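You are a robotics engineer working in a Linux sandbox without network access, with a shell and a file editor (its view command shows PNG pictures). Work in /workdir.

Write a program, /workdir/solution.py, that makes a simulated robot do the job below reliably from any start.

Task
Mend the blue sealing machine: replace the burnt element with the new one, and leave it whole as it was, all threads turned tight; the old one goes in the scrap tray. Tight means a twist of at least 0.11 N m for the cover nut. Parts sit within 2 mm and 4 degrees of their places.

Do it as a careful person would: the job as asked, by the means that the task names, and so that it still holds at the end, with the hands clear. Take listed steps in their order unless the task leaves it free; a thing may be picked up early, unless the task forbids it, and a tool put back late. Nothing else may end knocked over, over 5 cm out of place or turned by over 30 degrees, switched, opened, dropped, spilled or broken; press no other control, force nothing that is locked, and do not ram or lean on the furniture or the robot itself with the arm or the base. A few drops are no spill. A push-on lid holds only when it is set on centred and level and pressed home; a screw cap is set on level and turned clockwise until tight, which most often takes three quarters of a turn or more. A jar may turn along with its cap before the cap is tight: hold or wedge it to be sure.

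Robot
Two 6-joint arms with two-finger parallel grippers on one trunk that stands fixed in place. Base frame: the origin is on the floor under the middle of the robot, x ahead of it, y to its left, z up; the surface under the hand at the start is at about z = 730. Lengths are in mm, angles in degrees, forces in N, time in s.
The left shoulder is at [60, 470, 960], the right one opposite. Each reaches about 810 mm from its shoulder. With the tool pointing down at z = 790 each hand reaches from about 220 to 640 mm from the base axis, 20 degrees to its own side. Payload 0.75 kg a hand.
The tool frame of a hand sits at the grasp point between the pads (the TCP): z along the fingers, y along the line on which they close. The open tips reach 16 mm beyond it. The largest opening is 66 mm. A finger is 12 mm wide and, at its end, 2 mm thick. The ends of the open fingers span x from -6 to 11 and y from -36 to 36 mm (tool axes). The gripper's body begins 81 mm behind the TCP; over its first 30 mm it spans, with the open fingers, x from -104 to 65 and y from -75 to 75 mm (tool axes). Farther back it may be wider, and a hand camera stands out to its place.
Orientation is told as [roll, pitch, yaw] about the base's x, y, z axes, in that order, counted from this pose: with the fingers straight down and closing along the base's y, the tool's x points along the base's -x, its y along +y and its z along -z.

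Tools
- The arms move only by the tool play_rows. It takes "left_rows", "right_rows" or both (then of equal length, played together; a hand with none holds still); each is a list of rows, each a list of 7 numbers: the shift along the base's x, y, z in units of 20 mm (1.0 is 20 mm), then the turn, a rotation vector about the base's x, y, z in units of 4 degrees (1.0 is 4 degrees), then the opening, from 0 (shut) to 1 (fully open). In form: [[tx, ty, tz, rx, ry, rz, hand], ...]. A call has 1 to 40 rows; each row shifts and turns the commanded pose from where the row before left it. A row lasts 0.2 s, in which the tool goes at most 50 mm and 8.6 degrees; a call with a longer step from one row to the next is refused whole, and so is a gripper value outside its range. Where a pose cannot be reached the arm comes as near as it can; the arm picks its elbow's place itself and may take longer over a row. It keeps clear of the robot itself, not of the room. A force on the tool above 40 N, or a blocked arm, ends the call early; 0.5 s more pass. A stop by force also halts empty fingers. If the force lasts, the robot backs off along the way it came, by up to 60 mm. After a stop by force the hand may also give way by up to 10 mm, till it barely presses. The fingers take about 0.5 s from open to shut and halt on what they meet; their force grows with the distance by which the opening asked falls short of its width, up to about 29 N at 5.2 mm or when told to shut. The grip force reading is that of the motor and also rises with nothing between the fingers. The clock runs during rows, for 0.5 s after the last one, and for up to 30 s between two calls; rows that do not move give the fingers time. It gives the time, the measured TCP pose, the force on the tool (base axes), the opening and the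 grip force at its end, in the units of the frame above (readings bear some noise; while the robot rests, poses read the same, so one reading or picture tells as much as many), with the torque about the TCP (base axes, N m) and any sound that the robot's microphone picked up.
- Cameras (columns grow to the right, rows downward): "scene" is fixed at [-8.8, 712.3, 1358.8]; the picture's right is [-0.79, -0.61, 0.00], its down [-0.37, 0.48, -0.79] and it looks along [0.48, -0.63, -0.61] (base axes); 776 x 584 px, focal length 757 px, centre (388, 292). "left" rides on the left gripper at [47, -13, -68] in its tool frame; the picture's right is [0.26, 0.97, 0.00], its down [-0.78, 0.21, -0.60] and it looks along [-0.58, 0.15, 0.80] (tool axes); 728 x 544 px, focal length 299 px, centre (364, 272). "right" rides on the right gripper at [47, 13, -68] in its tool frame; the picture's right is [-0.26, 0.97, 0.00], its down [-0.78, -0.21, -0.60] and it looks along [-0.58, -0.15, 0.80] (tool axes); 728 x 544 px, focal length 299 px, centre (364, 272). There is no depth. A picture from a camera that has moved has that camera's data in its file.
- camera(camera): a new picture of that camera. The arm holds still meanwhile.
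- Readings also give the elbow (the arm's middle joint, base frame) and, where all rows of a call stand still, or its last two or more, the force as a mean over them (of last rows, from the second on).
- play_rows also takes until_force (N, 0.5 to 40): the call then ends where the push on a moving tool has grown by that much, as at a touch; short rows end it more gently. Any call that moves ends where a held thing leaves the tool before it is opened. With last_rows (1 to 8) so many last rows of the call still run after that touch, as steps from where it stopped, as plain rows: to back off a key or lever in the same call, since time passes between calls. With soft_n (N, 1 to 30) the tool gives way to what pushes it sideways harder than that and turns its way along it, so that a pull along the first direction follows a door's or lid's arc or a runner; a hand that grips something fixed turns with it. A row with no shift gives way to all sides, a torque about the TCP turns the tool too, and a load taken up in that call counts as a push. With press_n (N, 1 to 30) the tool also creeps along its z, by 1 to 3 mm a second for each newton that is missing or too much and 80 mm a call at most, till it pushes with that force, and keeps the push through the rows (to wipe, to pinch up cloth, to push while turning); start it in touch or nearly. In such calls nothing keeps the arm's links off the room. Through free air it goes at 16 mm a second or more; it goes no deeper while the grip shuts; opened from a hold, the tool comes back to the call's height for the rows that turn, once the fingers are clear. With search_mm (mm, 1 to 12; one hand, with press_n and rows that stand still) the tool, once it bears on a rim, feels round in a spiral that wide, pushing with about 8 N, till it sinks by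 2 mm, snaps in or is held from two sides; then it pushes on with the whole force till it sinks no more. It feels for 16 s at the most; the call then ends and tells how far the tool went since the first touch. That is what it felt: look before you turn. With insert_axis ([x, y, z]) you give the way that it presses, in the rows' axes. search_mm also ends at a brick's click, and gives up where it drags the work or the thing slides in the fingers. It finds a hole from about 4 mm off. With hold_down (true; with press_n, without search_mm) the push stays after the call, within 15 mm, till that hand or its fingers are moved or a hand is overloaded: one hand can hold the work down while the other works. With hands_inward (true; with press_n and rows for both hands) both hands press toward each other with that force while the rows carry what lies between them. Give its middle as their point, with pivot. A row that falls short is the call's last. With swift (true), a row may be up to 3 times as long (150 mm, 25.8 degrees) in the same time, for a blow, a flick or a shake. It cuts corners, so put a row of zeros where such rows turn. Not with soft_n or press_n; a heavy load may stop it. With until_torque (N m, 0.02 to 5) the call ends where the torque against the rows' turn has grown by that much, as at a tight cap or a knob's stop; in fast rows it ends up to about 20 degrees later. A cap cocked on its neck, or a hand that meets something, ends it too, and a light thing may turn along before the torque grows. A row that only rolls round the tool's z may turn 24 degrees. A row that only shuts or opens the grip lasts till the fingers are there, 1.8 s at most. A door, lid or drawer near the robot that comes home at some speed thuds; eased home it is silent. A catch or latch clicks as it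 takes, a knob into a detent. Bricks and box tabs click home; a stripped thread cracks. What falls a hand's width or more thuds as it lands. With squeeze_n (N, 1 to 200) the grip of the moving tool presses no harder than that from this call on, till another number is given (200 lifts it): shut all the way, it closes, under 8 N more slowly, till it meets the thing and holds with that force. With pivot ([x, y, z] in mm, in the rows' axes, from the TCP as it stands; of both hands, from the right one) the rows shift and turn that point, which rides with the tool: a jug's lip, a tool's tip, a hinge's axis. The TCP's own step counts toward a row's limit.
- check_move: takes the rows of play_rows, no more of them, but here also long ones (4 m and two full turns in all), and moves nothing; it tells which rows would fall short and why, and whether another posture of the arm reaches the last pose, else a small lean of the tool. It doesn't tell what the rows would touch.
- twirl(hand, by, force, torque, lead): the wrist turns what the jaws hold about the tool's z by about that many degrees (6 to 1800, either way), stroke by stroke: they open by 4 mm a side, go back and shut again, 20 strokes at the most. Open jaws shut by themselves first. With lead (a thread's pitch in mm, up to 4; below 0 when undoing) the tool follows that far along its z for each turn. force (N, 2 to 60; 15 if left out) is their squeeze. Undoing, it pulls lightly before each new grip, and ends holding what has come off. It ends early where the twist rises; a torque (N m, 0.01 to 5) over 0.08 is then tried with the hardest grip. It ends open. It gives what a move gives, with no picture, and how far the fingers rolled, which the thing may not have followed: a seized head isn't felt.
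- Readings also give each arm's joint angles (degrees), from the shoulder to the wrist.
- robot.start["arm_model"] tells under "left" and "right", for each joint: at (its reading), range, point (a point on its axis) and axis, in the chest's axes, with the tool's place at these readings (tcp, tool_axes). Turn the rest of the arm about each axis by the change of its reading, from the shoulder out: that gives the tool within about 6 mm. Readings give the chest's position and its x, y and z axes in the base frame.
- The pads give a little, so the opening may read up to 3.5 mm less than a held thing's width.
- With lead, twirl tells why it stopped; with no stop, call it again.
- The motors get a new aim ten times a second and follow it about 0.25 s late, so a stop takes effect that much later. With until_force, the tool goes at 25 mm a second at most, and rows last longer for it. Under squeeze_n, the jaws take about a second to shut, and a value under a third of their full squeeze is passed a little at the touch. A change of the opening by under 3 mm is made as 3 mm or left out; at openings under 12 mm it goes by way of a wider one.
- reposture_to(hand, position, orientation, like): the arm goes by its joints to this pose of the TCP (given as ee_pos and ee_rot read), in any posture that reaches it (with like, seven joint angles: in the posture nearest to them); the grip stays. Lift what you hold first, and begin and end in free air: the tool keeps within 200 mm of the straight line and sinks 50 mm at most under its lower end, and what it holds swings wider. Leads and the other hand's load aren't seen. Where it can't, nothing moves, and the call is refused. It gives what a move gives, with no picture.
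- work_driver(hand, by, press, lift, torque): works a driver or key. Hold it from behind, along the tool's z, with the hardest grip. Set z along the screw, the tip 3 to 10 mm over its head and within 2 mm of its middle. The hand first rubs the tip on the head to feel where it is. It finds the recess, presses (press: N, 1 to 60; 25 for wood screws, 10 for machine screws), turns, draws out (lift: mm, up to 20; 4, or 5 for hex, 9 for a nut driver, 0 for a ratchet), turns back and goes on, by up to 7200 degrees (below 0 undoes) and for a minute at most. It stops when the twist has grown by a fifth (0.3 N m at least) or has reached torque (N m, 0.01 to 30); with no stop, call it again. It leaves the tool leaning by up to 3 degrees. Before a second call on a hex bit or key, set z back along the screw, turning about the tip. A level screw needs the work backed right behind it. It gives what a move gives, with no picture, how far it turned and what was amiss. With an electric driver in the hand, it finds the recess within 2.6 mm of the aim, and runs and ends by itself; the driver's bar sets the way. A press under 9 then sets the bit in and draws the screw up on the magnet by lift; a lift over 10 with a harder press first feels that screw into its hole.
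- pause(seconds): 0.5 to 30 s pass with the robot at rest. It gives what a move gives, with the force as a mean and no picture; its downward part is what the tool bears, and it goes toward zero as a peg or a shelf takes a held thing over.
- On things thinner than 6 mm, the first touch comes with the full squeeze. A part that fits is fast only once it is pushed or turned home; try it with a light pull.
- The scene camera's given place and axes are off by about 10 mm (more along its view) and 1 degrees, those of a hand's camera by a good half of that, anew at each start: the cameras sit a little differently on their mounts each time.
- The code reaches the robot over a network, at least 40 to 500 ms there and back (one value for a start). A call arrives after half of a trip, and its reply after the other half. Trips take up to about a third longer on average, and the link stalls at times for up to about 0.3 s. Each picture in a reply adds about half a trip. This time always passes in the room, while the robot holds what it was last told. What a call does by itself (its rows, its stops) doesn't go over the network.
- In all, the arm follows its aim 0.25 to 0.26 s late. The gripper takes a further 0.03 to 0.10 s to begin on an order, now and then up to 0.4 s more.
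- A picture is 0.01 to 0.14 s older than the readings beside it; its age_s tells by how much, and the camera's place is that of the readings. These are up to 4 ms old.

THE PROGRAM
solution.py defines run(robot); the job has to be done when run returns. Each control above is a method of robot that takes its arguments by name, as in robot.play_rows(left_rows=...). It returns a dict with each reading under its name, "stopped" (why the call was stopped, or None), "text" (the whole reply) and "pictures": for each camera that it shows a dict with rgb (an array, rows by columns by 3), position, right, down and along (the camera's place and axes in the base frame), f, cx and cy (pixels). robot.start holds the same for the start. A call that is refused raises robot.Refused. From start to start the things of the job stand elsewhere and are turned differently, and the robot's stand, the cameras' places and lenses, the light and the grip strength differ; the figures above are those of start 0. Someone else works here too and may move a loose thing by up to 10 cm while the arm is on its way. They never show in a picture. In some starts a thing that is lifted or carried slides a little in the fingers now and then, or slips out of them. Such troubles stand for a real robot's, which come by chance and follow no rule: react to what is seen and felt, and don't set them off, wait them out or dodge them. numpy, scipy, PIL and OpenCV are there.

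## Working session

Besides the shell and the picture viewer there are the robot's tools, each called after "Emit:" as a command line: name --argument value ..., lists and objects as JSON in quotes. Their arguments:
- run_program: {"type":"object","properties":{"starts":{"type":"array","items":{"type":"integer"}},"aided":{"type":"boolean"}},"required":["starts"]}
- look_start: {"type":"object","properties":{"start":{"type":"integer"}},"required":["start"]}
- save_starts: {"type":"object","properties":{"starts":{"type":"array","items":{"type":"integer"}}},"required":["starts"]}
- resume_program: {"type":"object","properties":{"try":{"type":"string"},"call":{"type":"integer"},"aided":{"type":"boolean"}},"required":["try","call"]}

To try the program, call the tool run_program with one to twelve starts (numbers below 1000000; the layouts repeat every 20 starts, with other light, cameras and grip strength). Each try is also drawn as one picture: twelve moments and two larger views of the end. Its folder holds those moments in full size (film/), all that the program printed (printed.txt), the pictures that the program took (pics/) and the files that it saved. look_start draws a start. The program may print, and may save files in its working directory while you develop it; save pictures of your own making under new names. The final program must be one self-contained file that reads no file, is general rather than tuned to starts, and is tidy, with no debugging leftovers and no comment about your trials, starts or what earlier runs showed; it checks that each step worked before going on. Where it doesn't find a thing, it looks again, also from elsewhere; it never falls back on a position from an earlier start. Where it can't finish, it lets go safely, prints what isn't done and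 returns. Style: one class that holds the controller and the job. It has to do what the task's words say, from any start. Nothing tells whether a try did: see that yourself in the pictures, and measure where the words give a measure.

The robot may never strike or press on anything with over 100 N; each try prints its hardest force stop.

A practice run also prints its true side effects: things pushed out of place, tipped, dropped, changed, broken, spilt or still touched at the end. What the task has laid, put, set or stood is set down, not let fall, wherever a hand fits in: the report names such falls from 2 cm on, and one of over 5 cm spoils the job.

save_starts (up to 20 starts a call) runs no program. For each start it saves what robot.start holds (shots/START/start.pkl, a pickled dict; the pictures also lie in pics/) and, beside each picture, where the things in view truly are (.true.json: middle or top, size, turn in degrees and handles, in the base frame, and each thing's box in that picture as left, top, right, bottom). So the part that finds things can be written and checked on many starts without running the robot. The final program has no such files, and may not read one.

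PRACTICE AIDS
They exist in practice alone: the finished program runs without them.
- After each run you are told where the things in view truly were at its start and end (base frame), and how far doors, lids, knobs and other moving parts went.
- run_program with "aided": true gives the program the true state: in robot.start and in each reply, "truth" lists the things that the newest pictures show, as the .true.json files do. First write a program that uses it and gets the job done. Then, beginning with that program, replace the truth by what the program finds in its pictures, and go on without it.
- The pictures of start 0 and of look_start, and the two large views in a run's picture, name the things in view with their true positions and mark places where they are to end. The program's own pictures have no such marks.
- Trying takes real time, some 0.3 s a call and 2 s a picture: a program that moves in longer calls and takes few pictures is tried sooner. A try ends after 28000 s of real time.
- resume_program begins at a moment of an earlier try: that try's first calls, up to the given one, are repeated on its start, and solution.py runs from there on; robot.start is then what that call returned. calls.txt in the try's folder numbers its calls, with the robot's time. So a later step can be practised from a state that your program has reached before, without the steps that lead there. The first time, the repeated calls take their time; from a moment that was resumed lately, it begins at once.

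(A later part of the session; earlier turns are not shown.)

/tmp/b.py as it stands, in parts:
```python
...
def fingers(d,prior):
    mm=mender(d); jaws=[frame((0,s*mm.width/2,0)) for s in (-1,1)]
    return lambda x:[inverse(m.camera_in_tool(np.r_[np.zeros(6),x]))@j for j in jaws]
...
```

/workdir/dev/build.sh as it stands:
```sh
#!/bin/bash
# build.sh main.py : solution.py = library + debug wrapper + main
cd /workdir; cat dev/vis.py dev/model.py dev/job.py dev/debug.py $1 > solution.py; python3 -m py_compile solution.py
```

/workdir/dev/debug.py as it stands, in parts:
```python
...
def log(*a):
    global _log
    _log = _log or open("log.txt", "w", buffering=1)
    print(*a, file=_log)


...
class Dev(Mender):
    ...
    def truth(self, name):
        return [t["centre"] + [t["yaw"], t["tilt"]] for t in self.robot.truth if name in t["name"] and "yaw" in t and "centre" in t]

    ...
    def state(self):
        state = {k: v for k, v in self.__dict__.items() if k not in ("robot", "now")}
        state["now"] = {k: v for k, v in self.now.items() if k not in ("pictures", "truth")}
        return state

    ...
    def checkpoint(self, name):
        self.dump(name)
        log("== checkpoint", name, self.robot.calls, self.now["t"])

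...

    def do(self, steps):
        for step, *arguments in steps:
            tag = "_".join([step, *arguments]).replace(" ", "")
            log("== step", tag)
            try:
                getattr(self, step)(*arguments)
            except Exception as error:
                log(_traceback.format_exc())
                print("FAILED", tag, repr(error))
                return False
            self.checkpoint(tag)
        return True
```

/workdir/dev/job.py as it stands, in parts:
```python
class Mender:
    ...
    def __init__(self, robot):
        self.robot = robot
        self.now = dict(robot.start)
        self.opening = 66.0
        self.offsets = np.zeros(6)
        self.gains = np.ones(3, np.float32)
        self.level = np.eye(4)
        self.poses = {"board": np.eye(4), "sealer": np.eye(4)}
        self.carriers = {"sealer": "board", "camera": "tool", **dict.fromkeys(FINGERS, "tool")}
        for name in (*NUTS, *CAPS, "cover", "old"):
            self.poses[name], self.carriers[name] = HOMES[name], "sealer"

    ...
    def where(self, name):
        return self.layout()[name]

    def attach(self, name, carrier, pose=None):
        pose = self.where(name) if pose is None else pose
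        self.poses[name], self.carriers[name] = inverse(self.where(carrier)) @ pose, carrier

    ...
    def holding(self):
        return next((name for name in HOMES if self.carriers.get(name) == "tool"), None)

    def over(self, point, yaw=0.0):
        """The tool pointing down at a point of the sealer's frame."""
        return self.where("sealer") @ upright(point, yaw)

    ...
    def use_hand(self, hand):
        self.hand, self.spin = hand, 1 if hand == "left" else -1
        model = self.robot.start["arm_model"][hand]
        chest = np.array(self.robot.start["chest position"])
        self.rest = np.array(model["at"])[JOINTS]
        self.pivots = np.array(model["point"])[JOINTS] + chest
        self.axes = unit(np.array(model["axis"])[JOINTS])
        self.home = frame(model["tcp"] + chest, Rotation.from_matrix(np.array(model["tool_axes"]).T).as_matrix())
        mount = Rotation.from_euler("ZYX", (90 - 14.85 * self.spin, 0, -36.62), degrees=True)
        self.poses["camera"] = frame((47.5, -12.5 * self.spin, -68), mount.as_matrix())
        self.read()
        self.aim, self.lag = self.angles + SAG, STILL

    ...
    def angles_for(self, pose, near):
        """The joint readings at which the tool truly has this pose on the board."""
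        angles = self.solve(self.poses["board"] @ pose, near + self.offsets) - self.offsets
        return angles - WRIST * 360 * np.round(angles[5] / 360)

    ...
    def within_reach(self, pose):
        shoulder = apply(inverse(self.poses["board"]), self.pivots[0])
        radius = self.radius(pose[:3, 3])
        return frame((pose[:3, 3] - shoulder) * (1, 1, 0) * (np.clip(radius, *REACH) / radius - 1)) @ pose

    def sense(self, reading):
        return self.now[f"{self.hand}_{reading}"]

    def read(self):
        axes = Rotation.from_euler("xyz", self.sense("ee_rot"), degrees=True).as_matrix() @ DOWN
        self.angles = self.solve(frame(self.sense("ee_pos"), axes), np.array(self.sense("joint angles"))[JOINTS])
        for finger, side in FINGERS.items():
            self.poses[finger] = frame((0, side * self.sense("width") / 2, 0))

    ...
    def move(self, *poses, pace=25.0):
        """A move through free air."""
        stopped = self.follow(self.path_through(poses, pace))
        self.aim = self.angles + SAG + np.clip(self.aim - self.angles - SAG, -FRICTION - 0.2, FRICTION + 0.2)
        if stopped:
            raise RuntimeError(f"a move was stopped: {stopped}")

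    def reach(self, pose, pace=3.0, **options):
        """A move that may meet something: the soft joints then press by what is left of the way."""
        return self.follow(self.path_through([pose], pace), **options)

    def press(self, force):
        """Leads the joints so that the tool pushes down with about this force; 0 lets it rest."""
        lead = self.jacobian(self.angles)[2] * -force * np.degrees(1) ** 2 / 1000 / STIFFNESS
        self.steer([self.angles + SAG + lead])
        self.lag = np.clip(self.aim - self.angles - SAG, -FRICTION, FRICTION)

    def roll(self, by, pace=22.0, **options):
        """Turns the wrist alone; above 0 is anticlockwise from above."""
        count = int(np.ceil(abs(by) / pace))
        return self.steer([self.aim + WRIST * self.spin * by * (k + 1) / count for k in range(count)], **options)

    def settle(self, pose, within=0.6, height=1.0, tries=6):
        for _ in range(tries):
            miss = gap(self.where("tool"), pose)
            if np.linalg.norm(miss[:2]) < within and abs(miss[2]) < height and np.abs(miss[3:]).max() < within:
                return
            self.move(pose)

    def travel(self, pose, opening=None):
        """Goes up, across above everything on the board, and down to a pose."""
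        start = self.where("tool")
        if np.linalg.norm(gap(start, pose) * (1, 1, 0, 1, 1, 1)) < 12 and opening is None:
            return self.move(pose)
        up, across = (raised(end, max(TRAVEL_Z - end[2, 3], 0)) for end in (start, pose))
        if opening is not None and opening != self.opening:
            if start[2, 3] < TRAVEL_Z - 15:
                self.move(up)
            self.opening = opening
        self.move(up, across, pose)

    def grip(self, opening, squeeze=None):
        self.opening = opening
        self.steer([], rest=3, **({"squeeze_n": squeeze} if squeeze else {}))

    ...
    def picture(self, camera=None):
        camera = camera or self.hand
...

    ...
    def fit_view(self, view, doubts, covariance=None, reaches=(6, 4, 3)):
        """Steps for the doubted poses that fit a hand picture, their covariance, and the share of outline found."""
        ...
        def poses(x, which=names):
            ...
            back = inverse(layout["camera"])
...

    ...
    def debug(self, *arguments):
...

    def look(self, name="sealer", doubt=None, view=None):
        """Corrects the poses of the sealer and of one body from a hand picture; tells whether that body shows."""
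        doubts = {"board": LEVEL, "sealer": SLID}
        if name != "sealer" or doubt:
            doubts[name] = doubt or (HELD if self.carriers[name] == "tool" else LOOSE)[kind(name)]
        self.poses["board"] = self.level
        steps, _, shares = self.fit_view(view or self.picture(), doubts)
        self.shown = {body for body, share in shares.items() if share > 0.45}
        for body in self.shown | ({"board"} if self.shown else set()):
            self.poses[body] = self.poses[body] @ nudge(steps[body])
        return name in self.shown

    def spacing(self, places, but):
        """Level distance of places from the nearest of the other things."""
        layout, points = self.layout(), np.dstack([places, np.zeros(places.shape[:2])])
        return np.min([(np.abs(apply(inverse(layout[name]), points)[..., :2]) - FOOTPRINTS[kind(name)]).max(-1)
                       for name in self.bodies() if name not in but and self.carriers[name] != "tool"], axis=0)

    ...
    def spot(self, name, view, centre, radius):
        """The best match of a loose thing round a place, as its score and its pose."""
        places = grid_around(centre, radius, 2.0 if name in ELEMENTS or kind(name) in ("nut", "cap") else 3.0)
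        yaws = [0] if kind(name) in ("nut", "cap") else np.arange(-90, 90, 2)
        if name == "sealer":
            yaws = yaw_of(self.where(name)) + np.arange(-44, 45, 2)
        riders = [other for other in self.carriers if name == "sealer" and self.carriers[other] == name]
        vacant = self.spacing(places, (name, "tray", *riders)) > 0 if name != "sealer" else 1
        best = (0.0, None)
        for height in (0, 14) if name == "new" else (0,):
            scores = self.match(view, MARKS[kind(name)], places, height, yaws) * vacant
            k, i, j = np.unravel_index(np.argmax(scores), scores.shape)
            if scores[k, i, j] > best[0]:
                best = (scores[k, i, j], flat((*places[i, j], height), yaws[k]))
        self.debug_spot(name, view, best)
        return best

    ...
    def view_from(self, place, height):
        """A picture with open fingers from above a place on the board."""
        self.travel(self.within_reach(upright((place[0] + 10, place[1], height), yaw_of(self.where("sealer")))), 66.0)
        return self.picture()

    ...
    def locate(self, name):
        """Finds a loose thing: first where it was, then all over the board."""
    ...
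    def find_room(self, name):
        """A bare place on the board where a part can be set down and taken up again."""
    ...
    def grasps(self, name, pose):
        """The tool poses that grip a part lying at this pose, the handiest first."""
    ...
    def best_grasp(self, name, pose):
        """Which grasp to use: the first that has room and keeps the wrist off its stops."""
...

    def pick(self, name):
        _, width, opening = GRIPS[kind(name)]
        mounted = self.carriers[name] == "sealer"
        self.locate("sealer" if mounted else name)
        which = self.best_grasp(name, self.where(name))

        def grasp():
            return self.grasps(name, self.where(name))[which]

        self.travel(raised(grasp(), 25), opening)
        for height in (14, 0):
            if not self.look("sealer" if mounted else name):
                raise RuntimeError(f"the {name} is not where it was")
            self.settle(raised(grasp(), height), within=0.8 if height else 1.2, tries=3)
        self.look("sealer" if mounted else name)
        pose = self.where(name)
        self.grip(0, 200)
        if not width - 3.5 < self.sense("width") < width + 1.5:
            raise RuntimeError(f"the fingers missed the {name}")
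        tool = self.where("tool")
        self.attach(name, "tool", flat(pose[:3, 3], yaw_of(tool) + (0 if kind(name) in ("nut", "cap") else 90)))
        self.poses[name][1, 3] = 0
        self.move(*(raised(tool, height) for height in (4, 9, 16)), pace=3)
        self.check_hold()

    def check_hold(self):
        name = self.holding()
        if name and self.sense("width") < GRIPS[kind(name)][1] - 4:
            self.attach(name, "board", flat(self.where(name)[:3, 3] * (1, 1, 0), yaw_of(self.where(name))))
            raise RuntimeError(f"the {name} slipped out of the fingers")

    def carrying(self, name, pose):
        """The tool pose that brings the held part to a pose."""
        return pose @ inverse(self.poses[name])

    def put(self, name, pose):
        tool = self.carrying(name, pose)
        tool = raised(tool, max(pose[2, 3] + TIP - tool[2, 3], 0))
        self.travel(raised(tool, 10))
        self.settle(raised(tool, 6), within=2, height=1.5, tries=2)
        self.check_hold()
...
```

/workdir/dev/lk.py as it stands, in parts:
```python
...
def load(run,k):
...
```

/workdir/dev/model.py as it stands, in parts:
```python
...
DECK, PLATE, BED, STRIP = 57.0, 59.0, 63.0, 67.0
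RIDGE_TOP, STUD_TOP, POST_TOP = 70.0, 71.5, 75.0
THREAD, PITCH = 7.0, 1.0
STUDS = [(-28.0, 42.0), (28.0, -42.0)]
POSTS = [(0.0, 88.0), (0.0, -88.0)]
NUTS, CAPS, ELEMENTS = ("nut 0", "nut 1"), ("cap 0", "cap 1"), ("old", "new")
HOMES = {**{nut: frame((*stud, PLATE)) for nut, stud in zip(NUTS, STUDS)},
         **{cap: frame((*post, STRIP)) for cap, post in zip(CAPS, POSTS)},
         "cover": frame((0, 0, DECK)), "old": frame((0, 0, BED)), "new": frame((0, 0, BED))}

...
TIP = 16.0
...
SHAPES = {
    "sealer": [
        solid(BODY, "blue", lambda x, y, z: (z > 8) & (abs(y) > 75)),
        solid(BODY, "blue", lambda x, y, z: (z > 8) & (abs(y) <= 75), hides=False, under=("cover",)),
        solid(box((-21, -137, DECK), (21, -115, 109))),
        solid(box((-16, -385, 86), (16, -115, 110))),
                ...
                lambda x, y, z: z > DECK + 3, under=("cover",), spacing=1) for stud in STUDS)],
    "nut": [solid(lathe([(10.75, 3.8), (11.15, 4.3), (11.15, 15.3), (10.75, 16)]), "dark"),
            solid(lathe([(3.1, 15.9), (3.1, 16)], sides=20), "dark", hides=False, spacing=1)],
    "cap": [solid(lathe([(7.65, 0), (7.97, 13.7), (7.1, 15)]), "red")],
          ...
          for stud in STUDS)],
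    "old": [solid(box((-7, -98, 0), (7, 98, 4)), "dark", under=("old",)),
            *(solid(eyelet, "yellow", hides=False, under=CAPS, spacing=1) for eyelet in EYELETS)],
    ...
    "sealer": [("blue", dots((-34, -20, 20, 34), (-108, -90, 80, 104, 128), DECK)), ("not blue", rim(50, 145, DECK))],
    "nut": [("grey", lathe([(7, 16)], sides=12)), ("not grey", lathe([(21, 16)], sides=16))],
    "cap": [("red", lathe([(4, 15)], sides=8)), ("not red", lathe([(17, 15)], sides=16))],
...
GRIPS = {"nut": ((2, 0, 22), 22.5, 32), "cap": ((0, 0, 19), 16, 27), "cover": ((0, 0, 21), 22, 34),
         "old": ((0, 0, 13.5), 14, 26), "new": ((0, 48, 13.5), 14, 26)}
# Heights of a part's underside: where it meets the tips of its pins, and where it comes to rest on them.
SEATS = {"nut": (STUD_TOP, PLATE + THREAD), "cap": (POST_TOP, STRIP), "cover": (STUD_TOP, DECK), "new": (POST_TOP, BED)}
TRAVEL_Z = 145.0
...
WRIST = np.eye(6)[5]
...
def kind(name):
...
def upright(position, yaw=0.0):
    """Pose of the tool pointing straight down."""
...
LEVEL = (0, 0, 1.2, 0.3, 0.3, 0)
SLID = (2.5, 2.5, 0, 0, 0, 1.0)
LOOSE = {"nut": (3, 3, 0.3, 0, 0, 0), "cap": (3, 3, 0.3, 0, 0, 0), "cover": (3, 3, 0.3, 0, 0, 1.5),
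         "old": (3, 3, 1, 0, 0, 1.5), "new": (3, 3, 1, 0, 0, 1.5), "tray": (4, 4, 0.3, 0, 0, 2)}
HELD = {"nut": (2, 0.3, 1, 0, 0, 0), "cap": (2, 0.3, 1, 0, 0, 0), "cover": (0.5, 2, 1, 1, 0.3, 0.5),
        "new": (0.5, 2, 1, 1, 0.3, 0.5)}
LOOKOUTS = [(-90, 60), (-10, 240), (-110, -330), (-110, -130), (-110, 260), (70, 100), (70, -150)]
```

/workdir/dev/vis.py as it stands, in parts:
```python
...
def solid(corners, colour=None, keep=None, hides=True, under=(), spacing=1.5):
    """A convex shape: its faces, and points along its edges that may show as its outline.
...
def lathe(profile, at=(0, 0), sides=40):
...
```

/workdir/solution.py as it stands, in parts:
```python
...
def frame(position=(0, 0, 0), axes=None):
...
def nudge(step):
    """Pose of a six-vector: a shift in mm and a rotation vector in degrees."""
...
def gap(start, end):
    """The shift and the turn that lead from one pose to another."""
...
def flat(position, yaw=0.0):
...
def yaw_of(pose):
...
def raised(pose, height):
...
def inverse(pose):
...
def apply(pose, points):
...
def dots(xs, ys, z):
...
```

```bash
cd /workdir; grep -E "^look" runs/029_start12/log.txt; cat > /tmp/nutfit.py <<'EOF'
import sys
sys.argv=['x']
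exec(open('/workdir/dev/lk.py').read().split("if __name__")[0])
cases=[('029_start12',k,n) for k,n in ((17,'nut 0'),(18,'nut 0'),(19,'nut 0'),(20,'nut 0'),(21,'nut 1'),(22,'nut 1'),(23,'nut 1'),(24,'nut 1'))]+[('013_start7',15,'nut 0'),('013_start7',16,'nut 0'),('013_start7',30,'nut 1'),('013_start7',31,'nut 1')]
D=[(load(r,k),n) for r,k,n in cases]
for lo,hi,r in ((3.8,16,11.15),(3.8,17,11.15),(4.8,17,11.15),(2.8,17,11.15),(4.8,17,11.0),(3.8,17,11.0)):
    SHAPES['nut']=[solid(lathe([(r-.4, lo), (r, lo+.5), (r, hi-.7), (r-.4, hi)]), "dark"),solid(lathe([(3.1, hi-.1), (3.1, hi)], sides=20), "dark", hides=False, spacing=1)]
    out=[]
    for d,n in D:
        m=d['m']; m.poses[n]=HOMES[n]
        st,_,sh=m.fit_view(d['view'],{"board":LEVEL,"sealer":SLID,n:(0,0,2,0,0,0)})
        out.append((st[n][2],sh[n]))
    out=np.array(out); print(lo,hi,r,out[:,0],out[:,1],out.mean(0))
EOF
python3 /tmp/nutfit.py
```

```text
look 17 [33] board:0.00[ 0.02 -0.1  -0.02] sealer:0.93[-0.35  0.18 -0.05] len=428
look 18 [35] board:0.00[-0.59  0.22  0.21] sealer:0.71[-0.22  0.42  0.01] len=173
look 19 [44] board:0.00[-0.42  0.31 -0.03] sealer:0.54[ 0.01  0.04 -0.06] nut 0:0.53[1.41] len=163
look 20 [145] board:0.00[-0.3   0.2  -0.09] sealer:0.49[ 1.75  0.71 -1.18] nut 0:0.51[1.52] len=158
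look 21 [148] board:0.00[-0.5   0.15 -0.2 ] sealer:0.95[0.65 0.02 0.18] len=443
look 22 [150] board:0.00[-1.47 -0.19 -0.24] sealer:0.79[ 0.22 -0.44 -0.03] len=364
look 23 [159] board:0.00[-1.33 -0.29 -0.15] sealer:0.84[-0.19  0.09  0.02] nut 1:0.81[1.33] len=264
look 24 [261] board:0.00[-1.28 -0.17 -0.01] sealer:0.82[0.02 0.45 0.03] nut 1:0.71[1.46] len=253
3.8 16 11.15 [1.01 1.48 3.98 1.66 0.9  1.28 1.33 1.49 1.53 1.2  0.8  0.82] [0.87 0.72 0.29 0.51 0.9  0.85 0.8  0.7  0.88 0.64 0.82 0.92] [1.46 0.74]
3.8 17 11.15 [ 0.05  0.47  1.16  0.61  0.02  0.39  0.4   0.57  0.43  0.32 -0.14 -0.09] [0.87 0.68 0.47 0.5  0.9  0.86 0.79 0.71 0.88 0.65 0.81 0.92] [0.35 0.75]
4.8 17 11.15 [-0.02  0.51  0.51  0.65 -0.12  0.26  0.34  0.5   0.43  0.24 -0.19 -0.17] [0.86 0.72 0.52 0.51 0.9  0.85 0.8  0.7  0.88 0.64 0.82 0.92] [0.24 0.76]
2.8 17 11.15 [ 0.07  0.44  2.06  0.58 -0.01  0.41  0.39  0.52  0.43  0.33 -0.16 -0.12] [0.73 0.63 0.37 0.43 0.7  0.8  0.68 0.61 0.88 0.65 0.76 0.81] [0.41 0.67]
4.8 17 11.0 [ 0.18  0.98  3.34  0.99 -0.06  0.58  0.6   0.78  1.07  0.16 -0.05 -0.  ] [0.8  0.71 0.31 0.5  0.83 0.69 0.6  0.49 0.87 0.59 0.81 0.82] [0.71 0.67]
3.8 17 11.0 [0.25 0.9  0.92 0.94 0.16 0.58 0.6  0.77 1.04 0.34 0.04 0.1 ] [0.79 0.69 0.56 0.47 0.85 0.79 0.68 0.64 0.86 0.6  0.81 0.82] [0.55 0.71]
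```

```bash
cd /workdir; grep -vE "^      \." runs/024_start7/log.txt | sed -n '1,/step fit_cover/p' | cut -c1-220; python3 - <<'EOF'
import pickle
s=pickle.load(open('shots/0/start.pkl','rb'))
print(s['arm_model']['left']['range']); print([k for k in s.keys()])
EOF
```

```text
== step fit_new
look 69 [358] board:0.00[-0.53 -0.09  0.03] sealer:0.88[ 0.94 -0.15  0.03] new:0.94[ 0.36 -0.11  0.22 -0.02] len=431
look 70 [360] board:0.00[-0.46 -0.47  0.08] sealer:0.00[0. 0. 0.] new:1.00[-0.17 -0.21 -0.32  0.07] len=238
look 71 [364] board:0.00[-0.1  -0.65  0.09] sealer:0.00[0. 0. 0.] new:0.94[-0.1  -0.02 -0.07  0.14] len=249
look 72 [368] board:0.00[-0.12 -0.89  0.05] sealer:0.00[0. 0. 0.] new:0.90[-0.36 -0.11 -0.08  0.07] len=244
look 73 [371] board:0.00[-0. -0.  0.] sealer:0.00[0. 0. 0.] new:0.82[-0.48 -0.19  0.   -0.14  0.02  0.36] len=124
look 74 [373] board:0.00[-0.68  0.16  0.  ] sealer:0.98[-1.07  0.13 -0.16] new:0.66[ 0.33 -0.02  1.03  1.11 -0.   -0.32] len=266
   touch [-0.32  0.09  7.79  0.14 -0.04  0.02]
   down [-0.79 -0.31 -0.48  0.32 -0.26  0.06]
[[426.0, -161.0, 805.0, -88.0, 0]] [[422.0, -160.0, 794.0, -88.0, 0]]
look 75 [383] board:0.00[-0.13  0.18  0.11] sealer:0.94[-0.02  0.55  0.12] new:0.61[-0.42 -0.11 -0.04 -0.45 -0.17] len=484
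[[426.0, -161.0, 805.0, -88.0, 0]] [[422.0, -160.0, 794.0, -88.0, 0]]
== checkpoint fit_new 383 713.5
== step fit_cap_cap0
look 76 [385] board:0.00[-0.51  0.01  0.27] sealer:0.81[ 0.57 -0.33 -0.08] cap 0:0.98[ 0.07  0.34 -0.  ] len=281
look 77 [387] board:0.00[-1.    0.1   0.54] sealer:0.67[ 2.64 -1.56 -0.72] cap 0:0.94[-0.25 -0.09  0.05] len=155
look 78 [391] board:0.00[0.01 0.05 0.06] sealer:0.35[-1.02  0.39 -0.02] cap 0:0.82[-0.04 -0.12  0.03] len=133
look 79 [395] board:0.00[ 0.2  -0.01  0.06] sealer:0.06[-0.17  0.15  0.01] cap 0:0.90[-0.16  0.02  0.01] len=53
look 80 [398] board:0.00[-0.18  0.   -0.  ] sealer:0.15[-0.3  -0.1  -0.04] cap 0:0.74[-0.33 -0.14  0.45] len=64
look 81 [400] board:0.00[-0.37 -0.08 -0.19] sealer:0.79[-2.5   1.67  0.72] cap 0:0.53[ 0.14  0.   -0.22] len=419
   touch [-0.45  0.11  1.73 -0.27  0.1   0.13]
   [404] heard: snap
   down [-0.19 -0.09  0.62 -0.18 -0.09 -0.19]
[[425.0, -72.0, 815.0, -88.0, 0], [354.0, -136.0, 748.0, 1.0, 0]] [[422.0, -160.0, 794.0, -88.0, 0]]
   press 14 [-0.27 -0.2   0.67  0.01  0.21 -0.47]
   press 20 [-0.29 -0.18  0.56  0.52  0.71 -0.86]
   press 24 [-0.22 -0.17  0.41  0.81  0.91 -1.16]
look 82 [411] board:0.00[-0.71  0.14  0.08] sealer:0.94[-0.38  0.26 -0.  ] cap 0:0.67[-0.02  0.05 -0.54] len=291
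[[425.0, -72.0, 815.0, -89.0, 0], [354.0, -136.0, 748.0, 1.0, 0]] [[422.0, -160.0, 794.0, -88.0, 0]]
== checkpoint fit_cap_cap0 411 752.7
== step fit_cap_cap1
look 83 [414] board:0.00[-0.69 -0.1   0.2 ] sealer:0.81[-0.1  -0.23 -0.05] cap 1:0.98[0.19 0.25 0.  ] len=277
look 84 [416] board:0.00[-0.97  0.16  0.56] sealer:0.52[ 2.74 -0.16 -0.5 ] cap 1:0.94[ 0.16 -0.07  0.12] len=121
look 85 [420] board:0.00[-0.02  0.09  0.06] sealer:0.27[-0.76 -0.01 -0.16] cap 1:0.81[-0.13 -0.2   0.03] len=110
look 86 [423] board:0.00[ 0.22 -0.04  0.06] sealer:0.00[0. 0. 0.] cap 1:0.75[-0.27  0.07  0.01] len=45
look 87 [426] board:0.00[-0.25  0.   -0.01] sealer:0.10[-0.36 -0.01 -0.02] cap 1:0.80[-0.   -0.02  0.13] len=52
look 88 [428] board:0.00[0.16 0.36 0.15] sealer:0.77[-2.93  0.87  0.49] cap 1:0.97[-0.26  0.03  0.48] len=256
   touch [ -0.48  -0.17   4.69   0.09  -0.13 -89.83]
   [431] heard: snap
   down [  0.04   0.27   1.48   0.32  -0.23 -89.96]
[[425.0, -72.0, 815.0, -89.0, 0], [429.0, -248.0, 815.0, -88.0, 0]] [[422.0, -160.0, 794.0, -88.0, 0]]
   press 14 [ -0.05   0.3    1.49   0.39  -0.15 -90.16]
   press 20 [  0.07   0.33   1.5    0.47  -0.07 -90.26]
   press 24 [  0.06   0.33   1.39   0.45  -0.07 -90.66]
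look 89 [438] board:0.00[-0.23 -0.01  0.14] sealer:0.80[-0.22 -0.74  0.11] cap 1:0.89[-0.04  0.37  1.25] len=238
[[425.0, -72.0, 815.0, -89.0, 0], [429.0, -248.0, 815.0, -88.0, 0]] [[422.0, -160.0, 794.0, -88.0, 0]]
== checkpoint fit_cap_cap1 438 794.8
== step fit_cover
[[-175.0, 175.0], [-104.0, 70.0], [0.0, 0.0], [2.0, 178.0], [-175.0, 175.0], [-105.0, 126.0], [-175.0, 175.0]]
['stopped', 'text', 't', 'left_ee_pos', 'left_ee_rot', 'left_contact_force', 'left_moment', 'left_width', 'left_gripper_force', 'left_joint angles', 'left_elbow', 'right_ee_pos', 'right_ee_rot', 'right_contact_force', 'right_moment', 'right_width', 'right_gripper_force', 'right_joint angles', 'right_elbow', 'chest position', 'chest axes', 'pictures', 'arm_model']
```

```bash
cd /workdir; mkdir -p dev/old/c5; cp dev/*.py dev/old/c5/; python3 - <<'EOF'
import re
s=open('dev/model.py').read()
def rep(a,b,n=1):
    global s
    assert s.count(a)>=1,a
    s=s.replace(a,b)
rep('THREAD, PITCH = 7.0, 1.0','THREAD, PITCH = 6.0, 1.0')
rep('NUTS, CAPS, ELEMENTS = ("nut 0", "nut 1"), ("cap 0", "cap 1"), ("old", "new")',
    'NUTS, CAPS, ELEMENTS = ("nut 1", "nut 2"), ("cap 1", "cap 2"), ("old element", "new element")\nOLD, NEW = ELEMENTS')
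rep('"old": frame((0, 0, BED)), "new": frame((0, 0, BED))}','OLD: frame((0, 0, BED)), NEW: frame((0, 0, BED))}')
rep('[(10.75, 3.8), (11.15, 4.3), (11.15, 15.3), (10.75, 16)]','[(10.75, 4.8), (11.15, 5.3), (11.15, 16.3), (10.75, 17)]')
rep('[(3.1, 15.9), (3.1, 16)]','[(3.1, 16.9), (3.1, 17)]')
rep('under=("old",)','under=(OLD,)')
rep('lathe([(7, 16)], sides=12)), ("not grey", lathe([(21, 16)], sides=16))','lathe([(7, 17)], sides=12)), ("not grey", lathe([(21, 17)], sides=16))')
rep('"nut": (STUD_TOP, PLATE + THREAD)','"nut": (STUD_TOP - 0.8, PLATE + THREAD)')
open('dev/model.py','w').write(s)

s=open('dev/job.py').read()
rep('(*NUTS, *CAPS, "cover", "old")','(*NUTS, *CAPS, "cover", OLD)')
rep('''        self.opening = 66.0
        self.offsets''','''        self.opening = 66.0
        self.replies = ""
        self.todo = list(STEPS)
        self.offsets''')
rep('''            self.read()
            if self.now["stopped"]:''','''            self.replies += self.now["text"]
            self.read()
            if self.now["stopped"]:''')
# settle
a=s.index('    def settle('); b=s.index('    def travel(')
s=s[:a]+'''    def settle(self, pose, within=(1, 1, 1), tries=4):
        """Moves again and again until the tool is at a pose, to within so many mm along its own axes."""
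        for _ in range(tries):
            miss = gap(np.eye(4), inverse(pose) @ self.where("tool"))
            if (np.abs(miss) < (*within, 0.8, 0.8, 0.8)).all():
                return
            self.move(pose)

'''+s[b:]
a=s.index('    def look('); b=s.index('    def spacing(')
s=s[:a]+'''    def look(self, name="sealer", doubt=None, view=None):
        """Corrects the pose of a body from a hand picture, and tells whether that body shows.

        The sealer's pose is corrected with it, unless the body lies apart on the board.
        """
        doubts = {"board": LEVEL, "sealer": SLID}
        if name != "sealer" or doubt:
            doubts[name] = doubt or (HELD if self.carriers[name] == "tool" else LOOSE)[kind(name)]
        self.poses["board"] = self.level
        steps, _, self.shares = self.fit_view(view or self.picture(), doubts)
        shown = {body for body, share in self.shares.items()
                 if share > 0.45 and (body == name or self.carriers[name] != "board")}
        for body in shown | ({"board"} if shown else set()):
            self.poses[body] = self.poses[body] @ nudge(steps[body])
        return name in shown

'''+s[b:]
rep('''name in ELEMENTS or kind(name) in ("nut", "cap") else 3.0''','''name in (*ELEMENTS, *NUTS, *CAPS) else 3.0''')
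rep('if name == "new" else (0,)','if name == NEW else (0,)')
rep('''        """A picture with open fingers from above a place on the board."""
        self.travel(self.within_reach(upright((place[0] + 10, place[1], height), yaw_of(self.where("sealer")))), 66.0)
''','''        """A picture from above a place on the board; empty fingers are opened for it."""
        pose = upright((place[0] + 10, place[1], height), yaw_of(self.where("sealer")))
        self.travel(self.within_reach(pose), None if self.holding() else 66.0)
''')
a=s.index('    def pick(')
s=s[:a]+'''    def pick(self, name):
        if self.holding() == name:
            return
        _, width, opening = GRIPS[kind(name)]
        guide = "sealer" if self.carriers[name] == "sealer" else name
        self.locate(guide)
        which = self.best_grasp(name, self.where(name))

        def grasp():
            return self.grasps(name, self.where(name))[which]

        self.travel(raised(grasp(), 25), opening)
        for height in (14, 0):
            if not self.look(guide) and self.shares[guide] < 0.25:
                raise RuntimeError(f"the {guide} is not where it was")
            if height or grasp()[2, 3] > TIP + 1:
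                self.settle(raised(grasp(), height), (1, 1, 1.5 if height else 1), tries=3)
            else:
                self.reach(grasp())
                self.press(4)
        self.look(guide)
        pose = self.where(name)
        self.grip(0, 200)
        if not width - 3.5 < self.sense("width") < width + 1.5:
            raise RuntimeError(f"the fingers missed the {name}")
        tool = self.where("tool")
        self.attach(name, "tool", flat(pose[:3, 3], yaw_of(tool) + (0 if name in NUTS + CAPS else 90)))
        self.poses[name][1, 3] = 0
        self.move(*(raised(tool, height) for height in (4, 9, 16)), pace=3)
        self.check_hold()

    def dropped(self):
        """Tells whether the held part has left the fingers; it is then expected under them."""
        name = self.holding()
        if name and self.sense("width") < GRIPS[kind(name)][1] - 4:
            self.attach(name, "board", flat(self.where(name)[:3, 3] * (1, 1, 0), yaw_of(self.where(name))))
            return True
        return False

    def check_hold(self):
        if self.dropped():
            raise RuntimeError("a part slipped out of the fingers")

    def look_in_hand(self, name):
        """Sees how the held part sits in the fingers."""
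        self.check_hold()
        view = self.picture()
        return self.look(name, view=view) or self.look(name, SLIPPED[kind(name)], view)

    def carrying(self, name, pose):
        """The tool pose that brings the held part to a pose."""
        return pose @ inverse(self.poses[name])

    def put(self, name, pose):
        self.travel(raised(self.carrying(name, pose), 15))
        self.look_in_hand(name)
        tool = self.carrying(name, pose)
        tool = raised(tool, max(pose[2, 3] + TIP - tool[2, 3], 0))
        self.settle(raised(tool, 6), (2, 2, 1.5), tries=2)
        self.check_hold()
        self.reach(raised(tool, -2))
        if gap(tool, self.where("tool"))[2] > 4:
            raise RuntimeError(f"something is in the way of the {name}")
        self.release(name, "board", pose)

    def release(self, name, carrier, pose):
        self.press(0)
        self.grip(GRIPS[kind(name)][2])
        self.attach(name, carrier, pose)
        self.move(raised(self.where("tool"), 22), pace=8)

    def seat_pose(self, name, height, shift=(0, 0)):
        """The tool pose that holds a part over its place on the sealer, its underside at a height."""
        yaw = -90 if name == CAPS[1] else 0
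        return self.carrying(name, self.where("sealer") @ flat((*(HOMES[name][:2, 3] + shift), height), yaw))

    def off_home(self, name):
        """How far a part is from its place on the sealer."""
        return (inverse(self.where("sealer")) @ self.where(name))[:3, 3] - HOMES[name][:3, 3]

    def insert(self, name):
        """Sets the held part on its pins: a light touch, then nudges until they slip into its holes."""
        entry, seat = SEATS[kind(name)]

        def height():
            return self.off_home(name)[2] + HOMES[name][2, 3]

        self.travel(self.seat_pose(name, entry + 12))
        for attempt in range(10):
            self.look_in_hand(name)
            shift = apply(flat((0, 0, 0), 137.5 * attempt), (0.7 * np.sqrt(attempt), 0, 0))[:2]
            self.settle(self.seat_pose(name, entry + 3, shift), (1.3, 1.3, 2.5), tries=3)
            self.reach(self.seat_pose(name, entry - 4, shift), pace=2)
            for _ in range(6):
                self.check_hold()
                self.debug_insert(name)
                if height() < entry - 3.2:
                    self.reach(self.seat_pose(name, seat - 1.5, self.off_home(name)[:2]), pace=2)
                    if height() < seat + 2:
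                        return
                else:
                    self.reach(self.seat_pose(name, height() - 1.2, shift), pace=2)
            self.press(0)
            self.move(raised(self.where("tool"), entry + 9 - height()), pace=3)
        raise RuntimeError(f"the {name} does not go on")

    def debug_insert(self, *arguments):
        pass

    # ---- the nuts ----

    def rise(self, nut):
        return self.off_home(nut)[2]

    def nut_grasp(self, nut, yaw=0.0, deep=False):
        """The tool round a nut on its stud: clear of the cover's ridge, or deep with the nut amid the pads."""
        tips = PLATE + 8 if deep else max(RIDGE_TOP + 1.3, PLATE + self.rise(nut) + 7)
        return self.over((*HOMES[nut][:2, 3], tips + TIP), yaw) @ frame((-2.3 if deep else -1.0, 0, 0))

    def off_axis(self, nut):
        return np.linalg.norm(gap(self.where("tool"), self.where(nut))[:2])

    def wrist_for(self, pose):
        return self.angles_for(pose, self.angles * (1 - WRIST))[5]

    def straddle(self, nut, pose):
        """Brings the open fingers round a nut: from above, unless they are there already."""
        self.roll(self.spin * (self.wrist_for(pose) - self.angles[5]))
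        if gap(pose, self.where("tool"))[2] > 7:
            self.settle(raised(self.nut_grasp(nut), 8) @ flat((0, 0, 0), yaw_of(self.nut_grasp(nut)) - yaw_of(pose)),
                        (2, 2, 2))
        self.settle(pose, (1.1, 1.5, 1), tries=6)

    def let_nut_go(self, nut, opening):
        """Opens the fingers; if they have crept off the nut's axis, lifts them clear of it."""
        self.press(0)
        self.grip(opening)
        if self.off_axis(nut) > 4:
            self.move(raised(self.where("tool"), 18), pace=8)

    def see_nut(self, nut):
        """Looks at a nut between the open fingers, and so at how high it stands."""
        self.roll(self.spin * (self.wrist_for(self.nut_grasp(nut)) - self.angles[5]))
        if self.look(nut, (0, 0, 1, 0, 0, 0)):
            return
        self.locate("sealer")
        self.travel(raised(self.nut_grasp(nut), 15), 30.0)
        if not self.look(nut, (0, 0, 3, 0, 0, 0)):
            raise RuntimeError(f"the {nut} is not on its stud")

    def stroke(self, nut, by, squeeze):
        """Spins a free nut with a light grip that lets the pads give, so that the sealer is not dragged."""
        yaw = -self.spin * self.wrist_for(self.nut_grasp(nut)) - by / 2
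        self.straddle(nut, self.nut_grasp(nut, yaw))
        self.grip(0, squeeze)
        self.press(5.5)
        self.roll(by)
        self.let_nut_go(nut, 30.0)
        self.see_nut(nut)

    def wrench(self, nut, by, pace, **options):
        """Turns a nut a little with the hardest grip; tells whether the torque stopped it."""
        self.straddle(nut, self.nut_grasp(nut, -by / 2, deep=True))
        self.grip(0, 200)
        if self.sense("width") < GRIPS["nut"][1] - 3.5:
            raise RuntimeError(f"the fingers missed the {nut}")
        self.press(0)
        stopped = self.roll(by, pace, **options)
        self.let_nut_go(nut, 27.0)
        return "torque" in (stopped or "")

    def go_to_nut(self, nut):
        self.locate("sealer")
        self.travel(raised(self.nut_grasp(nut), 15), 30.0)
        self.see_nut(nut)

    def unscrew(self, nut):
        self.go_to_nut(nut)
        if self.rise(nut) < 1.5:
            self.wrench(nut, 60, 6)
            self.move(self.nut_grasp(nut))
            self.grip(30.0)
        start = self.rise(nut)
        for count in range(12):
            behind = start + 0.85 * count - self.rise(nut)
            self.stroke(nut, 330, 8 + 5 * np.clip(behind - 1, 0, 2))
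            if start + 0.9 * (count + 1) > THREAD and self.rise(nut) > THREAD - 0.7:
                return
        raise RuntimeError(f"the {nut} does not come loose")

    def tighten(self, nut):
        """Spins a nut down to just above its seat, then turns it till the torque rises and the pads slip."""
        if self.off_axis(nut) > 4:
            self.go_to_nut(nut)
        start = self.rise(nut)
        for count in range(12):
            if self.rise(nut) < 1.3:
                break
            behind = self.rise(nut) - max(start - 0.85 * count, 1)
            self.stroke(nut, -min(330, 360 * (self.rise(nut) - 0.8) / PITCH), 8 + 5 * np.clip(behind - 1, 0, 2))
        else:
            raise RuntimeError(f"the {nut} does not go down")
        self.settle(self.nut_grasp(nut), (2, 2, 2))
        self.grip(27.0)
        if not any(self.wrench(nut, -80, 3, until_torque=TIGHT) for _ in range(9)):
            raise RuntimeError(f"the {nut} does not get tight")
        for _ in range(2):
            self.wrench(nut, -24, 1)
        self.move(raised(self.where("tool"), 20), pace=8)
        self.check_home(nut)

    # ---- the job ----

    def check_home(self, name):
        """Looks from above whether a part sits in its place."""
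        self.attach(name, "sealer", self.where("sealer") @ HOMES[name])
        seen = self.look(name, SEATED[kind(name)], self.view_from(self.where(name)[:3, 3] * (0, 0.5, 0)
                                                                  + self.where("sealer")[:3, 3] * (1, 0.5, 0), 140))
        if not seen or abs(self.off_home(name)[2]) > 2:
            raise RuntimeError(f"the {name} does not sit in its place")

    def park(self, name):
        room = self.find_room(name)
        if name in NUTS and self.carriers[name] == "sealer":
            self.unscrew(name)
        self.pick(name)
        self.put(name, room)
        if not self.look(name):
            self.locate(name)

    def scrap(self, name):
        self.locate("tray")
        self.pick(name)
        self.locate("tray")
        self.put(name, self.where("tray") @ frame((0, 0, 4)))
        self.locate("tray")
        self.locate(name)
        ends = apply(inverse(self.where("tray")) @ self.where(name), dots((0,), (-98, 98), 0))
        if (np.abs(ends) > (36, 125, 9)).any():
            raise RuntimeError(f"the {name} is not in the tray")

    def fit(self, name):
        if name == "cover" and not self.holding():
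            self.travel(self.over((0, 20, 135), -90), 66.0)
            if not self.look():
                self.locate("sealer")
        self.pick(name)
        self.replies = ""
        self.insert(name)
        if name in CAPS:
            for force in (14, 20, 26):
                self.press(force)
                if "snap" in self.replies:
                    break
        if name in NUTS:
            self.let_nut_go(name, 30.0)
            self.attach(name, "sealer", self.where("sealer") @ raised(HOMES[name], THREAD))
            self.see_nut(name)
        else:
            self.release(name, "sealer", self.where("sealer") @ HOMES[name])
            self.check_home(name)

    def inspect(self, name):
        self.locate(name)

    def recover(self):
        """After a mishap: lets go of anything fixed, and lifts the hand clear."""
        self.dropped()
        self.press(0)
        if not self.holding() and self.opening == 0:
            self.grip(min(self.sense("width") + 8, 66))
        tool = self.where("tool")
        self.reach(raised(tool, max(TRAVEL_Z - tool[2, 3], 0)), pace=10)
        self.dropped()

    def attempt(self, step, name):
        for left in (2, 1, 0):
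            try:
                return getattr(self, step)(*([name] if name else []))
            except (RuntimeError, self.robot.Refused, np.linalg.LinAlgError) as mishap:
                self.debug_mishap(mishap)
                if not left:
                    raise RuntimeError(str(mishap)) from mishap
                self.recover()

    def debug_mishap(self, *arguments):
        pass

    def run(self):
        try:
            while self.todo:
                self.attempt(*self.todo[0])
                self.todo.pop(0)
                self.debug_step()
        except RuntimeError as mishap:
            print(f"Stopped: {mishap}. Not done:", "; ".join(f"{step} {name}" for step, name in self.todo))
            return
        self.move(upright((-20, 0, 240)))
        print("The sealer is mended.")

    def debug_step(self, *arguments):
        pass
'''
open('dev/job.py','w').write(s)

s=open('dev/model.py').read()
rep('''LOOKOUTS =''','''SLIPPED = {"nut": (5, 0, 4, 0, 4, 0), "cap": (5, 0, 4, 0, 4, 0), "cover": (0, 5, 4, 4, 0, 0), "new": (0, 5, 3, 4, 0, 0)}
SEATED = {"nut": (0, 0, 2, 0, 0, 0), "cap": (0.3, 0.3, 2, 0, 0, 0), "cover": (1, 1, 1, 0.5, 0.5, 0.6),
          "new": (0.4, 0.4, 1, 1, 0, 0.2)}
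HELD["old"], SLIPPED["old"] = HELD["new"], SLIPPED["new"]
TIGHT = 0.12
STEPS = [("calibrate", ""), ("locate", "tray"), ("locate", NEW), *(("park", name) for name in (*NUTS, "cover", *CAPS)),
         ("scrap", OLD), *(("fit", name) for name in (NEW, *CAPS, "cover")),
         *((step, nut) for nut in NUTS for step in ("fit", "tighten")), ("inspect", "sealer")]
LOOKOUTS =''')
open('dev/model.py','w').write(s)

s=open('dev/debug.py').read()
a=s.index('    def do(self, steps):')
s=s[:a]+'''    def debug_insert(self, name):
        log("   insert", self.off_home(name))

    def truths(self):
        short = {"new element": "new", "non-stick cover": "cover", "terminal cap": "cap", "cover nut": "nut", "burnt element": "old", "blue sealing machine": "sealer", "scrap tray": "tray"}
        return " ".join(f"{short[t['name']]}({','.join(str(int(v)) for v in t['centre'])};{t['yaw']:.0f};{t['tilt']:.0f})" for t in self.robot.truth if t["name"] in short and "yaw" in t and "centre" in t)

    def debug_mishap(self, mishap):
        self.mishaps = getattr(self, "mishaps", 0) + 1
        log("== MISHAP", self.todo[0], repr(mishap), " <- ".join(f.name for f in _traceback.extract_tb(mishap.__traceback__)[::-1]))
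        print(f"mishap t={self.now['t']:.0f} call {self.robot.calls}", self.todo[0], mishap)
        self.checkpoint(f"mishap{self.mishaps}")

    def debug_step(self):
        step, name = STEPS[len(STEPS) - len(self.todo) - 1]
        log("   truth", self.truths())
        self.checkpoint((step + "_" + name).replace(" ", "").rstrip("_"))

    def see_nut(self, nut):
        super().see_nut(nut)
        log(f"   rise {self.rise(nut):.2f}", self.truth("cover nut"), self.truth("blue"))

    def wrench(self, nut, by, pace, **options):
        result = super().wrench(nut, by, pace, **options)
        log("   wrench", by, result, apply(inverse(self.where("tool")), self.where(nut)[:3, 3]))
        return result
'''
s=s.replace('''k not in ("robot", "now")}''','''k not in ("robot", "now", "replies")}
        state["replies"] = ""''')
open('dev/debug.py','w').write(s)
EOF
cat > dev/m0.py <<'EOF'


def run(robot):
    Dev(robot).run()
EOF
dev/build.sh dev/m0.py; python3 -m pyflakes solution.py 2>&1 | head
```

```text
python3.13: No module named pyflakes
```

```bash
cd /workdir; python3 - <<'EOF'
s=open('dev/job.py').read()
def between(a,b,new):
    global s
    i=s.index(a); j=s.index(b,i); s=s[:i]+new+s[j:]
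between('    def straddle(','    def let_nut_go(','''    def straddle(self, nut, pose):
        """Brings the open fingers round a nut: from above, unless they are there already."""
        swing = self.spin * (self.wrist_for(pose) - self.angles[5])
        if abs(swing) > 95:
            self.roll(swing)
        if self.off_axis(nut) > 3 and gap(pose, self.where("tool"))[2] > 8:
            self.settle(raised(pose, self.where(nut)[2, 3] + 21 + TIP - pose[2, 3]), (2, 1.5, 2))
        self.settle(pose, (1.1, 1.5, 1), tries=6)

''')
s=s.replace('''        if self.off_axis(nut) > 4:
            self.move(raised(self.where("tool"), 18), pace=8)''','''        if self.off_axis(nut) > 4.5:
            self.move(raised(self.where("tool"), 18), pace=8)''')
between('    def unscrew(','    # ---- the job','''    def unscrew(self, nut):
        self.go_to_nut(nut)
        spun = self.rise(nut) - 0.6
        if spun < 1:
            self.wrench(nut, 70, 6)
            self.move(self.nut_grasp(nut))
            self.grip(30.0)
            spun = 0
        for _ in range(12):
            self.stroke(nut, STROKE, spun - self.rise(nut))
            spun += 0.9 * PITCH
            if spun > THREAD and self.rise(nut) > THREAD - (0.7 if spun > THREAD + 1 else 0):
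                return
        raise RuntimeError(f"the {nut} does not come loose")

    def tighten(self, nut):
        """Spins a nut down to just above its seat, then turns it till the torque rises and the pads slip."""
        if np.linalg.norm(gap(self.where("tool"), self.nut_grasp(nut))[:3]) > 8:
            self.go_to_nut(nut)
        expected = self.rise(nut)
        while self.rise(nut) > 1.3:
            if expected < -4:
                raise RuntimeError(f"the {nut} does not go down")
            self.stroke(nut, -min(STROKE, 360 * (self.rise(nut) - 0.8) / PITCH), self.rise(nut) - max(expected, 1))
            expected -= 0.9 * PITCH
        self.grip(27.0)
        if not any(self.wrench(nut, -80, 3, until_torque=TIGHT) for _ in range(9)):
            raise RuntimeError(f"the {nut} does not get tight")
        for _ in range(2):
            self.wrench(nut, -24, 1)
        self.move(raised(self.where("tool"), 20), pace=8)
        self.check_home(nut)

''')
between('    def stroke(','    def wrench(','''    def stroke(self, nut, by, behind):
        """Spins a free nut. The grip is light, so that the sealer is not dragged, but firmer if the nut is behind."""
        yaw = -self.spin * self.wrist_for(self.nut_grasp(nut)) - by / 2
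        self.straddle(nut, self.nut_grasp(nut, yaw))
        self.grip(0, 8 + 5 * float(np.clip(behind - 1, 0, 2)))
        self.press(5.5)
        self.roll(by)
        self.let_nut_go(nut, 30.0)
        self.see_nut(nut)

''')
between('        seen = self.look(name, SEATED','        if not seen or','''        view = self.view_from(apply(self.where("sealer"), HOMES[name][:3, 3] * (0, 0.5, 0)), 140)
        seen = self.look(name, SEATED[kind(name)], view)
''')
open('dev/job.py','w').write(s)
s=open('dev/model.py').read()
s=s.replace('TIGHT = 0.12\n','STROKE, TIGHT = 334.0, 0.12\n')
open('dev/model.py','w').write(s)
EOF
dev/build.sh dev/m0.py
```

```text
(no output)
```

Emit:
run_program --starts '[1,8]' --aided true

```text
start 1: the program ran to its end; ended at 1306 s after 717 calls; force stops 0; side effects: none; picture: runs/030_start1/film.png
truly, at the start (base frame, mm): new element middle [265.0, 350.0, 756.0], turned -90.0 degrees; non-stick cover middle [380.0, 240.0, 803.0], turned -90.0 degrees; terminal cap middle [380.0, 328.0, 815.0], turned -90.0 degrees; terminal cap middle [380.0, 152.0, 815.0], turned -90.0 degrees; cover nut middle [352.0, 282.0, 807.0], turned -90.0 degrees; cover nut middle [408.0, 198.0, 807.0], turned -90.0 degrees; burnt element middle [380.0, 240.0, 805.0], turned -90.0 degrees; scrap tray top [260.0, 70.0, 744.0], turned -90.0 degrees; blue sealing machine middle [376.0, 240.0, 794.0], turned -90.0 degrees; sealer repair work board middle [305.0, 220.0, 742.0], turned -90.0 degrees; sealer repair leaflet middle [628.0, 285.0, 863.0], turned -96.0 degrees
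truly, at the end (base frame, mm): new element middle [379.0, 241.0, 805.0], turned -90.0 degrees; non-stick cover middle [380.0, 242.0, 803.0], turned -90.0 degrees; terminal cap middle [379.0, 329.0, 815.0], turned -91.0 degrees; terminal cap middle [380.0, 153.0, 815.0], turned -92.0 degrees; cover nut middle [351.0, 283.0, 807.0], turned 113.0 degrees; cover nut middle [407.0, 199.0, 807.0], turned 88.0 degrees; burnt element middle [261.0, 69.0, 746.0], turned -89.0 degrees; scrap tray top [260.0, 70.0, 744.0], turned -90.0 degrees; blue sealing machine middle [375.0, 241.0, 794.0], turned -90.0 degrees; sealer repair work board middle [305.0, 220.0, 742.0], turned -90.0 degrees; sealing machine arm middle [380.0, -11.0, 843.0], turned to 178.0 degrees (shut 0.0, open 178.0); scrap tray middle [260.0, 70.0, 751.0], turned -90.0 degrees; sealer repair leaflet middle [628.0, 285.0, 863.0], turned -96.0 degrees
truly, parts that move: sealing machine arm turns from 0 (shut) to 178 (open) degrees: 178 at the start, 178 to 178 on the way, 178 at the end; kitchen scale tare button slides from 0 (shut) to 2 (open) mm: -0 at the start, -0 to -0 on the way, -0 at the end
mishap t=713 call 395 ('fit', 'cap 2') the cap 2 is not where it was
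The sealer is mended.

start 8: the program ran to its end; ended at 969 s after 511 calls; force stops 0; side effects: none; picture: runs/030_start8/film.png
truly, at the start (base frame, mm): new element middle [315.0, -50.0, 756.0], turned -90.0 degrees; non-stick cover middle [430.0, -160.0, 803.0], turned -90.0 degrees; terminal cap middle [430.0, -72.0, 815.0], turned -90.0 degrees; terminal cap middle [430.0, -248.0, 815.0], turned -90.0 degrees; cover nut middle [402.0, -118.0, 807.0], turned -90.0 degrees; cover nut middle [458.0, -202.0, 807.0], turned -90.0 degrees; burnt element middle [430.0, -160.0, 805.0], turned -90.0 degrees; scrap tray top [310.0, -330.0, 744.0], turned -90.0 degrees; sealing machine arm middle [430.0, -412.0, 843.0], turned to 178.0 degrees (shut 0.0, open 178.0); blue sealing machine middle [426.0, -160.0, 794.0], turned -90.0 degrees; scrap tray middle [310.0, -330.0, 751.0], turned -90.0 degrees; sealer repair work board middle [355.0, -180.0, 742.0], turned -90.0 degrees; sealer repair leaflet middle [691.0, -180.0, 863.0], turned -99.0 degrees
truly, at the end (base frame, mm): new element middle [428.0, -160.0, 805.0], turned -89.0 degrees; non-stick cover middle [424.0, -168.0, 817.0], turned -90.0 degrees; terminal cap middle [427.0, -73.0, 815.0], turned -89.0 degrees; cover nut middle [357.0, -99.0, 748.0], turned 172.0 degrees; cover nut middle [359.0, -141.0, 748.0], turned 165.0 degrees; burnt element middle [313.0, -328.0, 746.0], turned -91.0 degrees; sealing machine arm middle [431.0, -413.0, 843.0], turned to 178.0 degrees (shut 0.0, open 178.0); scrap tray middle [310.0, -330.0, 751.0], turned -90.0 degrees; kitchen scale tare button middle [514.0, 445.0, 779.0], slid to -0.0 (shut 0.0, open 2.0); blue sealing machine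 middle [424.0, -161.0, 794.0], turned -89.0 degrees; sealer repair work board middle [355.0, -180.0, 742.0], turned -90.0 degrees; marker pen middle [510.0, 630.0, 769.0], turned -172.0 degrees; sealer repair leaflet middle [691.0, -180.0, 863.0], turned -99.0 degrees; kitchen scale middle [600.0, 500.0, 769.0], turned -90.0 degrees
truly, parts that move: sealing machine arm turns from 0 (shut) to 178 (open) degrees: 178 at the start, 178 to 178 on the way, 178 at the end; kitchen scale tare button slides from 0 (shut) to 2 (open) mm: -0 at the start, -0 to -0 on the way, -0 at the end
mishap t=818 call 434 ('fit', 'cover') a move was stopped: stopped in row 32 (right hand): the held thing left the tool; the commanded pose is now the measured one
mishap t=891 call 473 ('fit', 'cover') the sealer was not found
mishap t=969 call 511 ('fit', 'cover') the sealer was not found
Stopped: the sealer was not found. Not done: fit cover; fit nut 1; tighten nut 1; fit nut 2; tighten nut 2; inspect sealer
```

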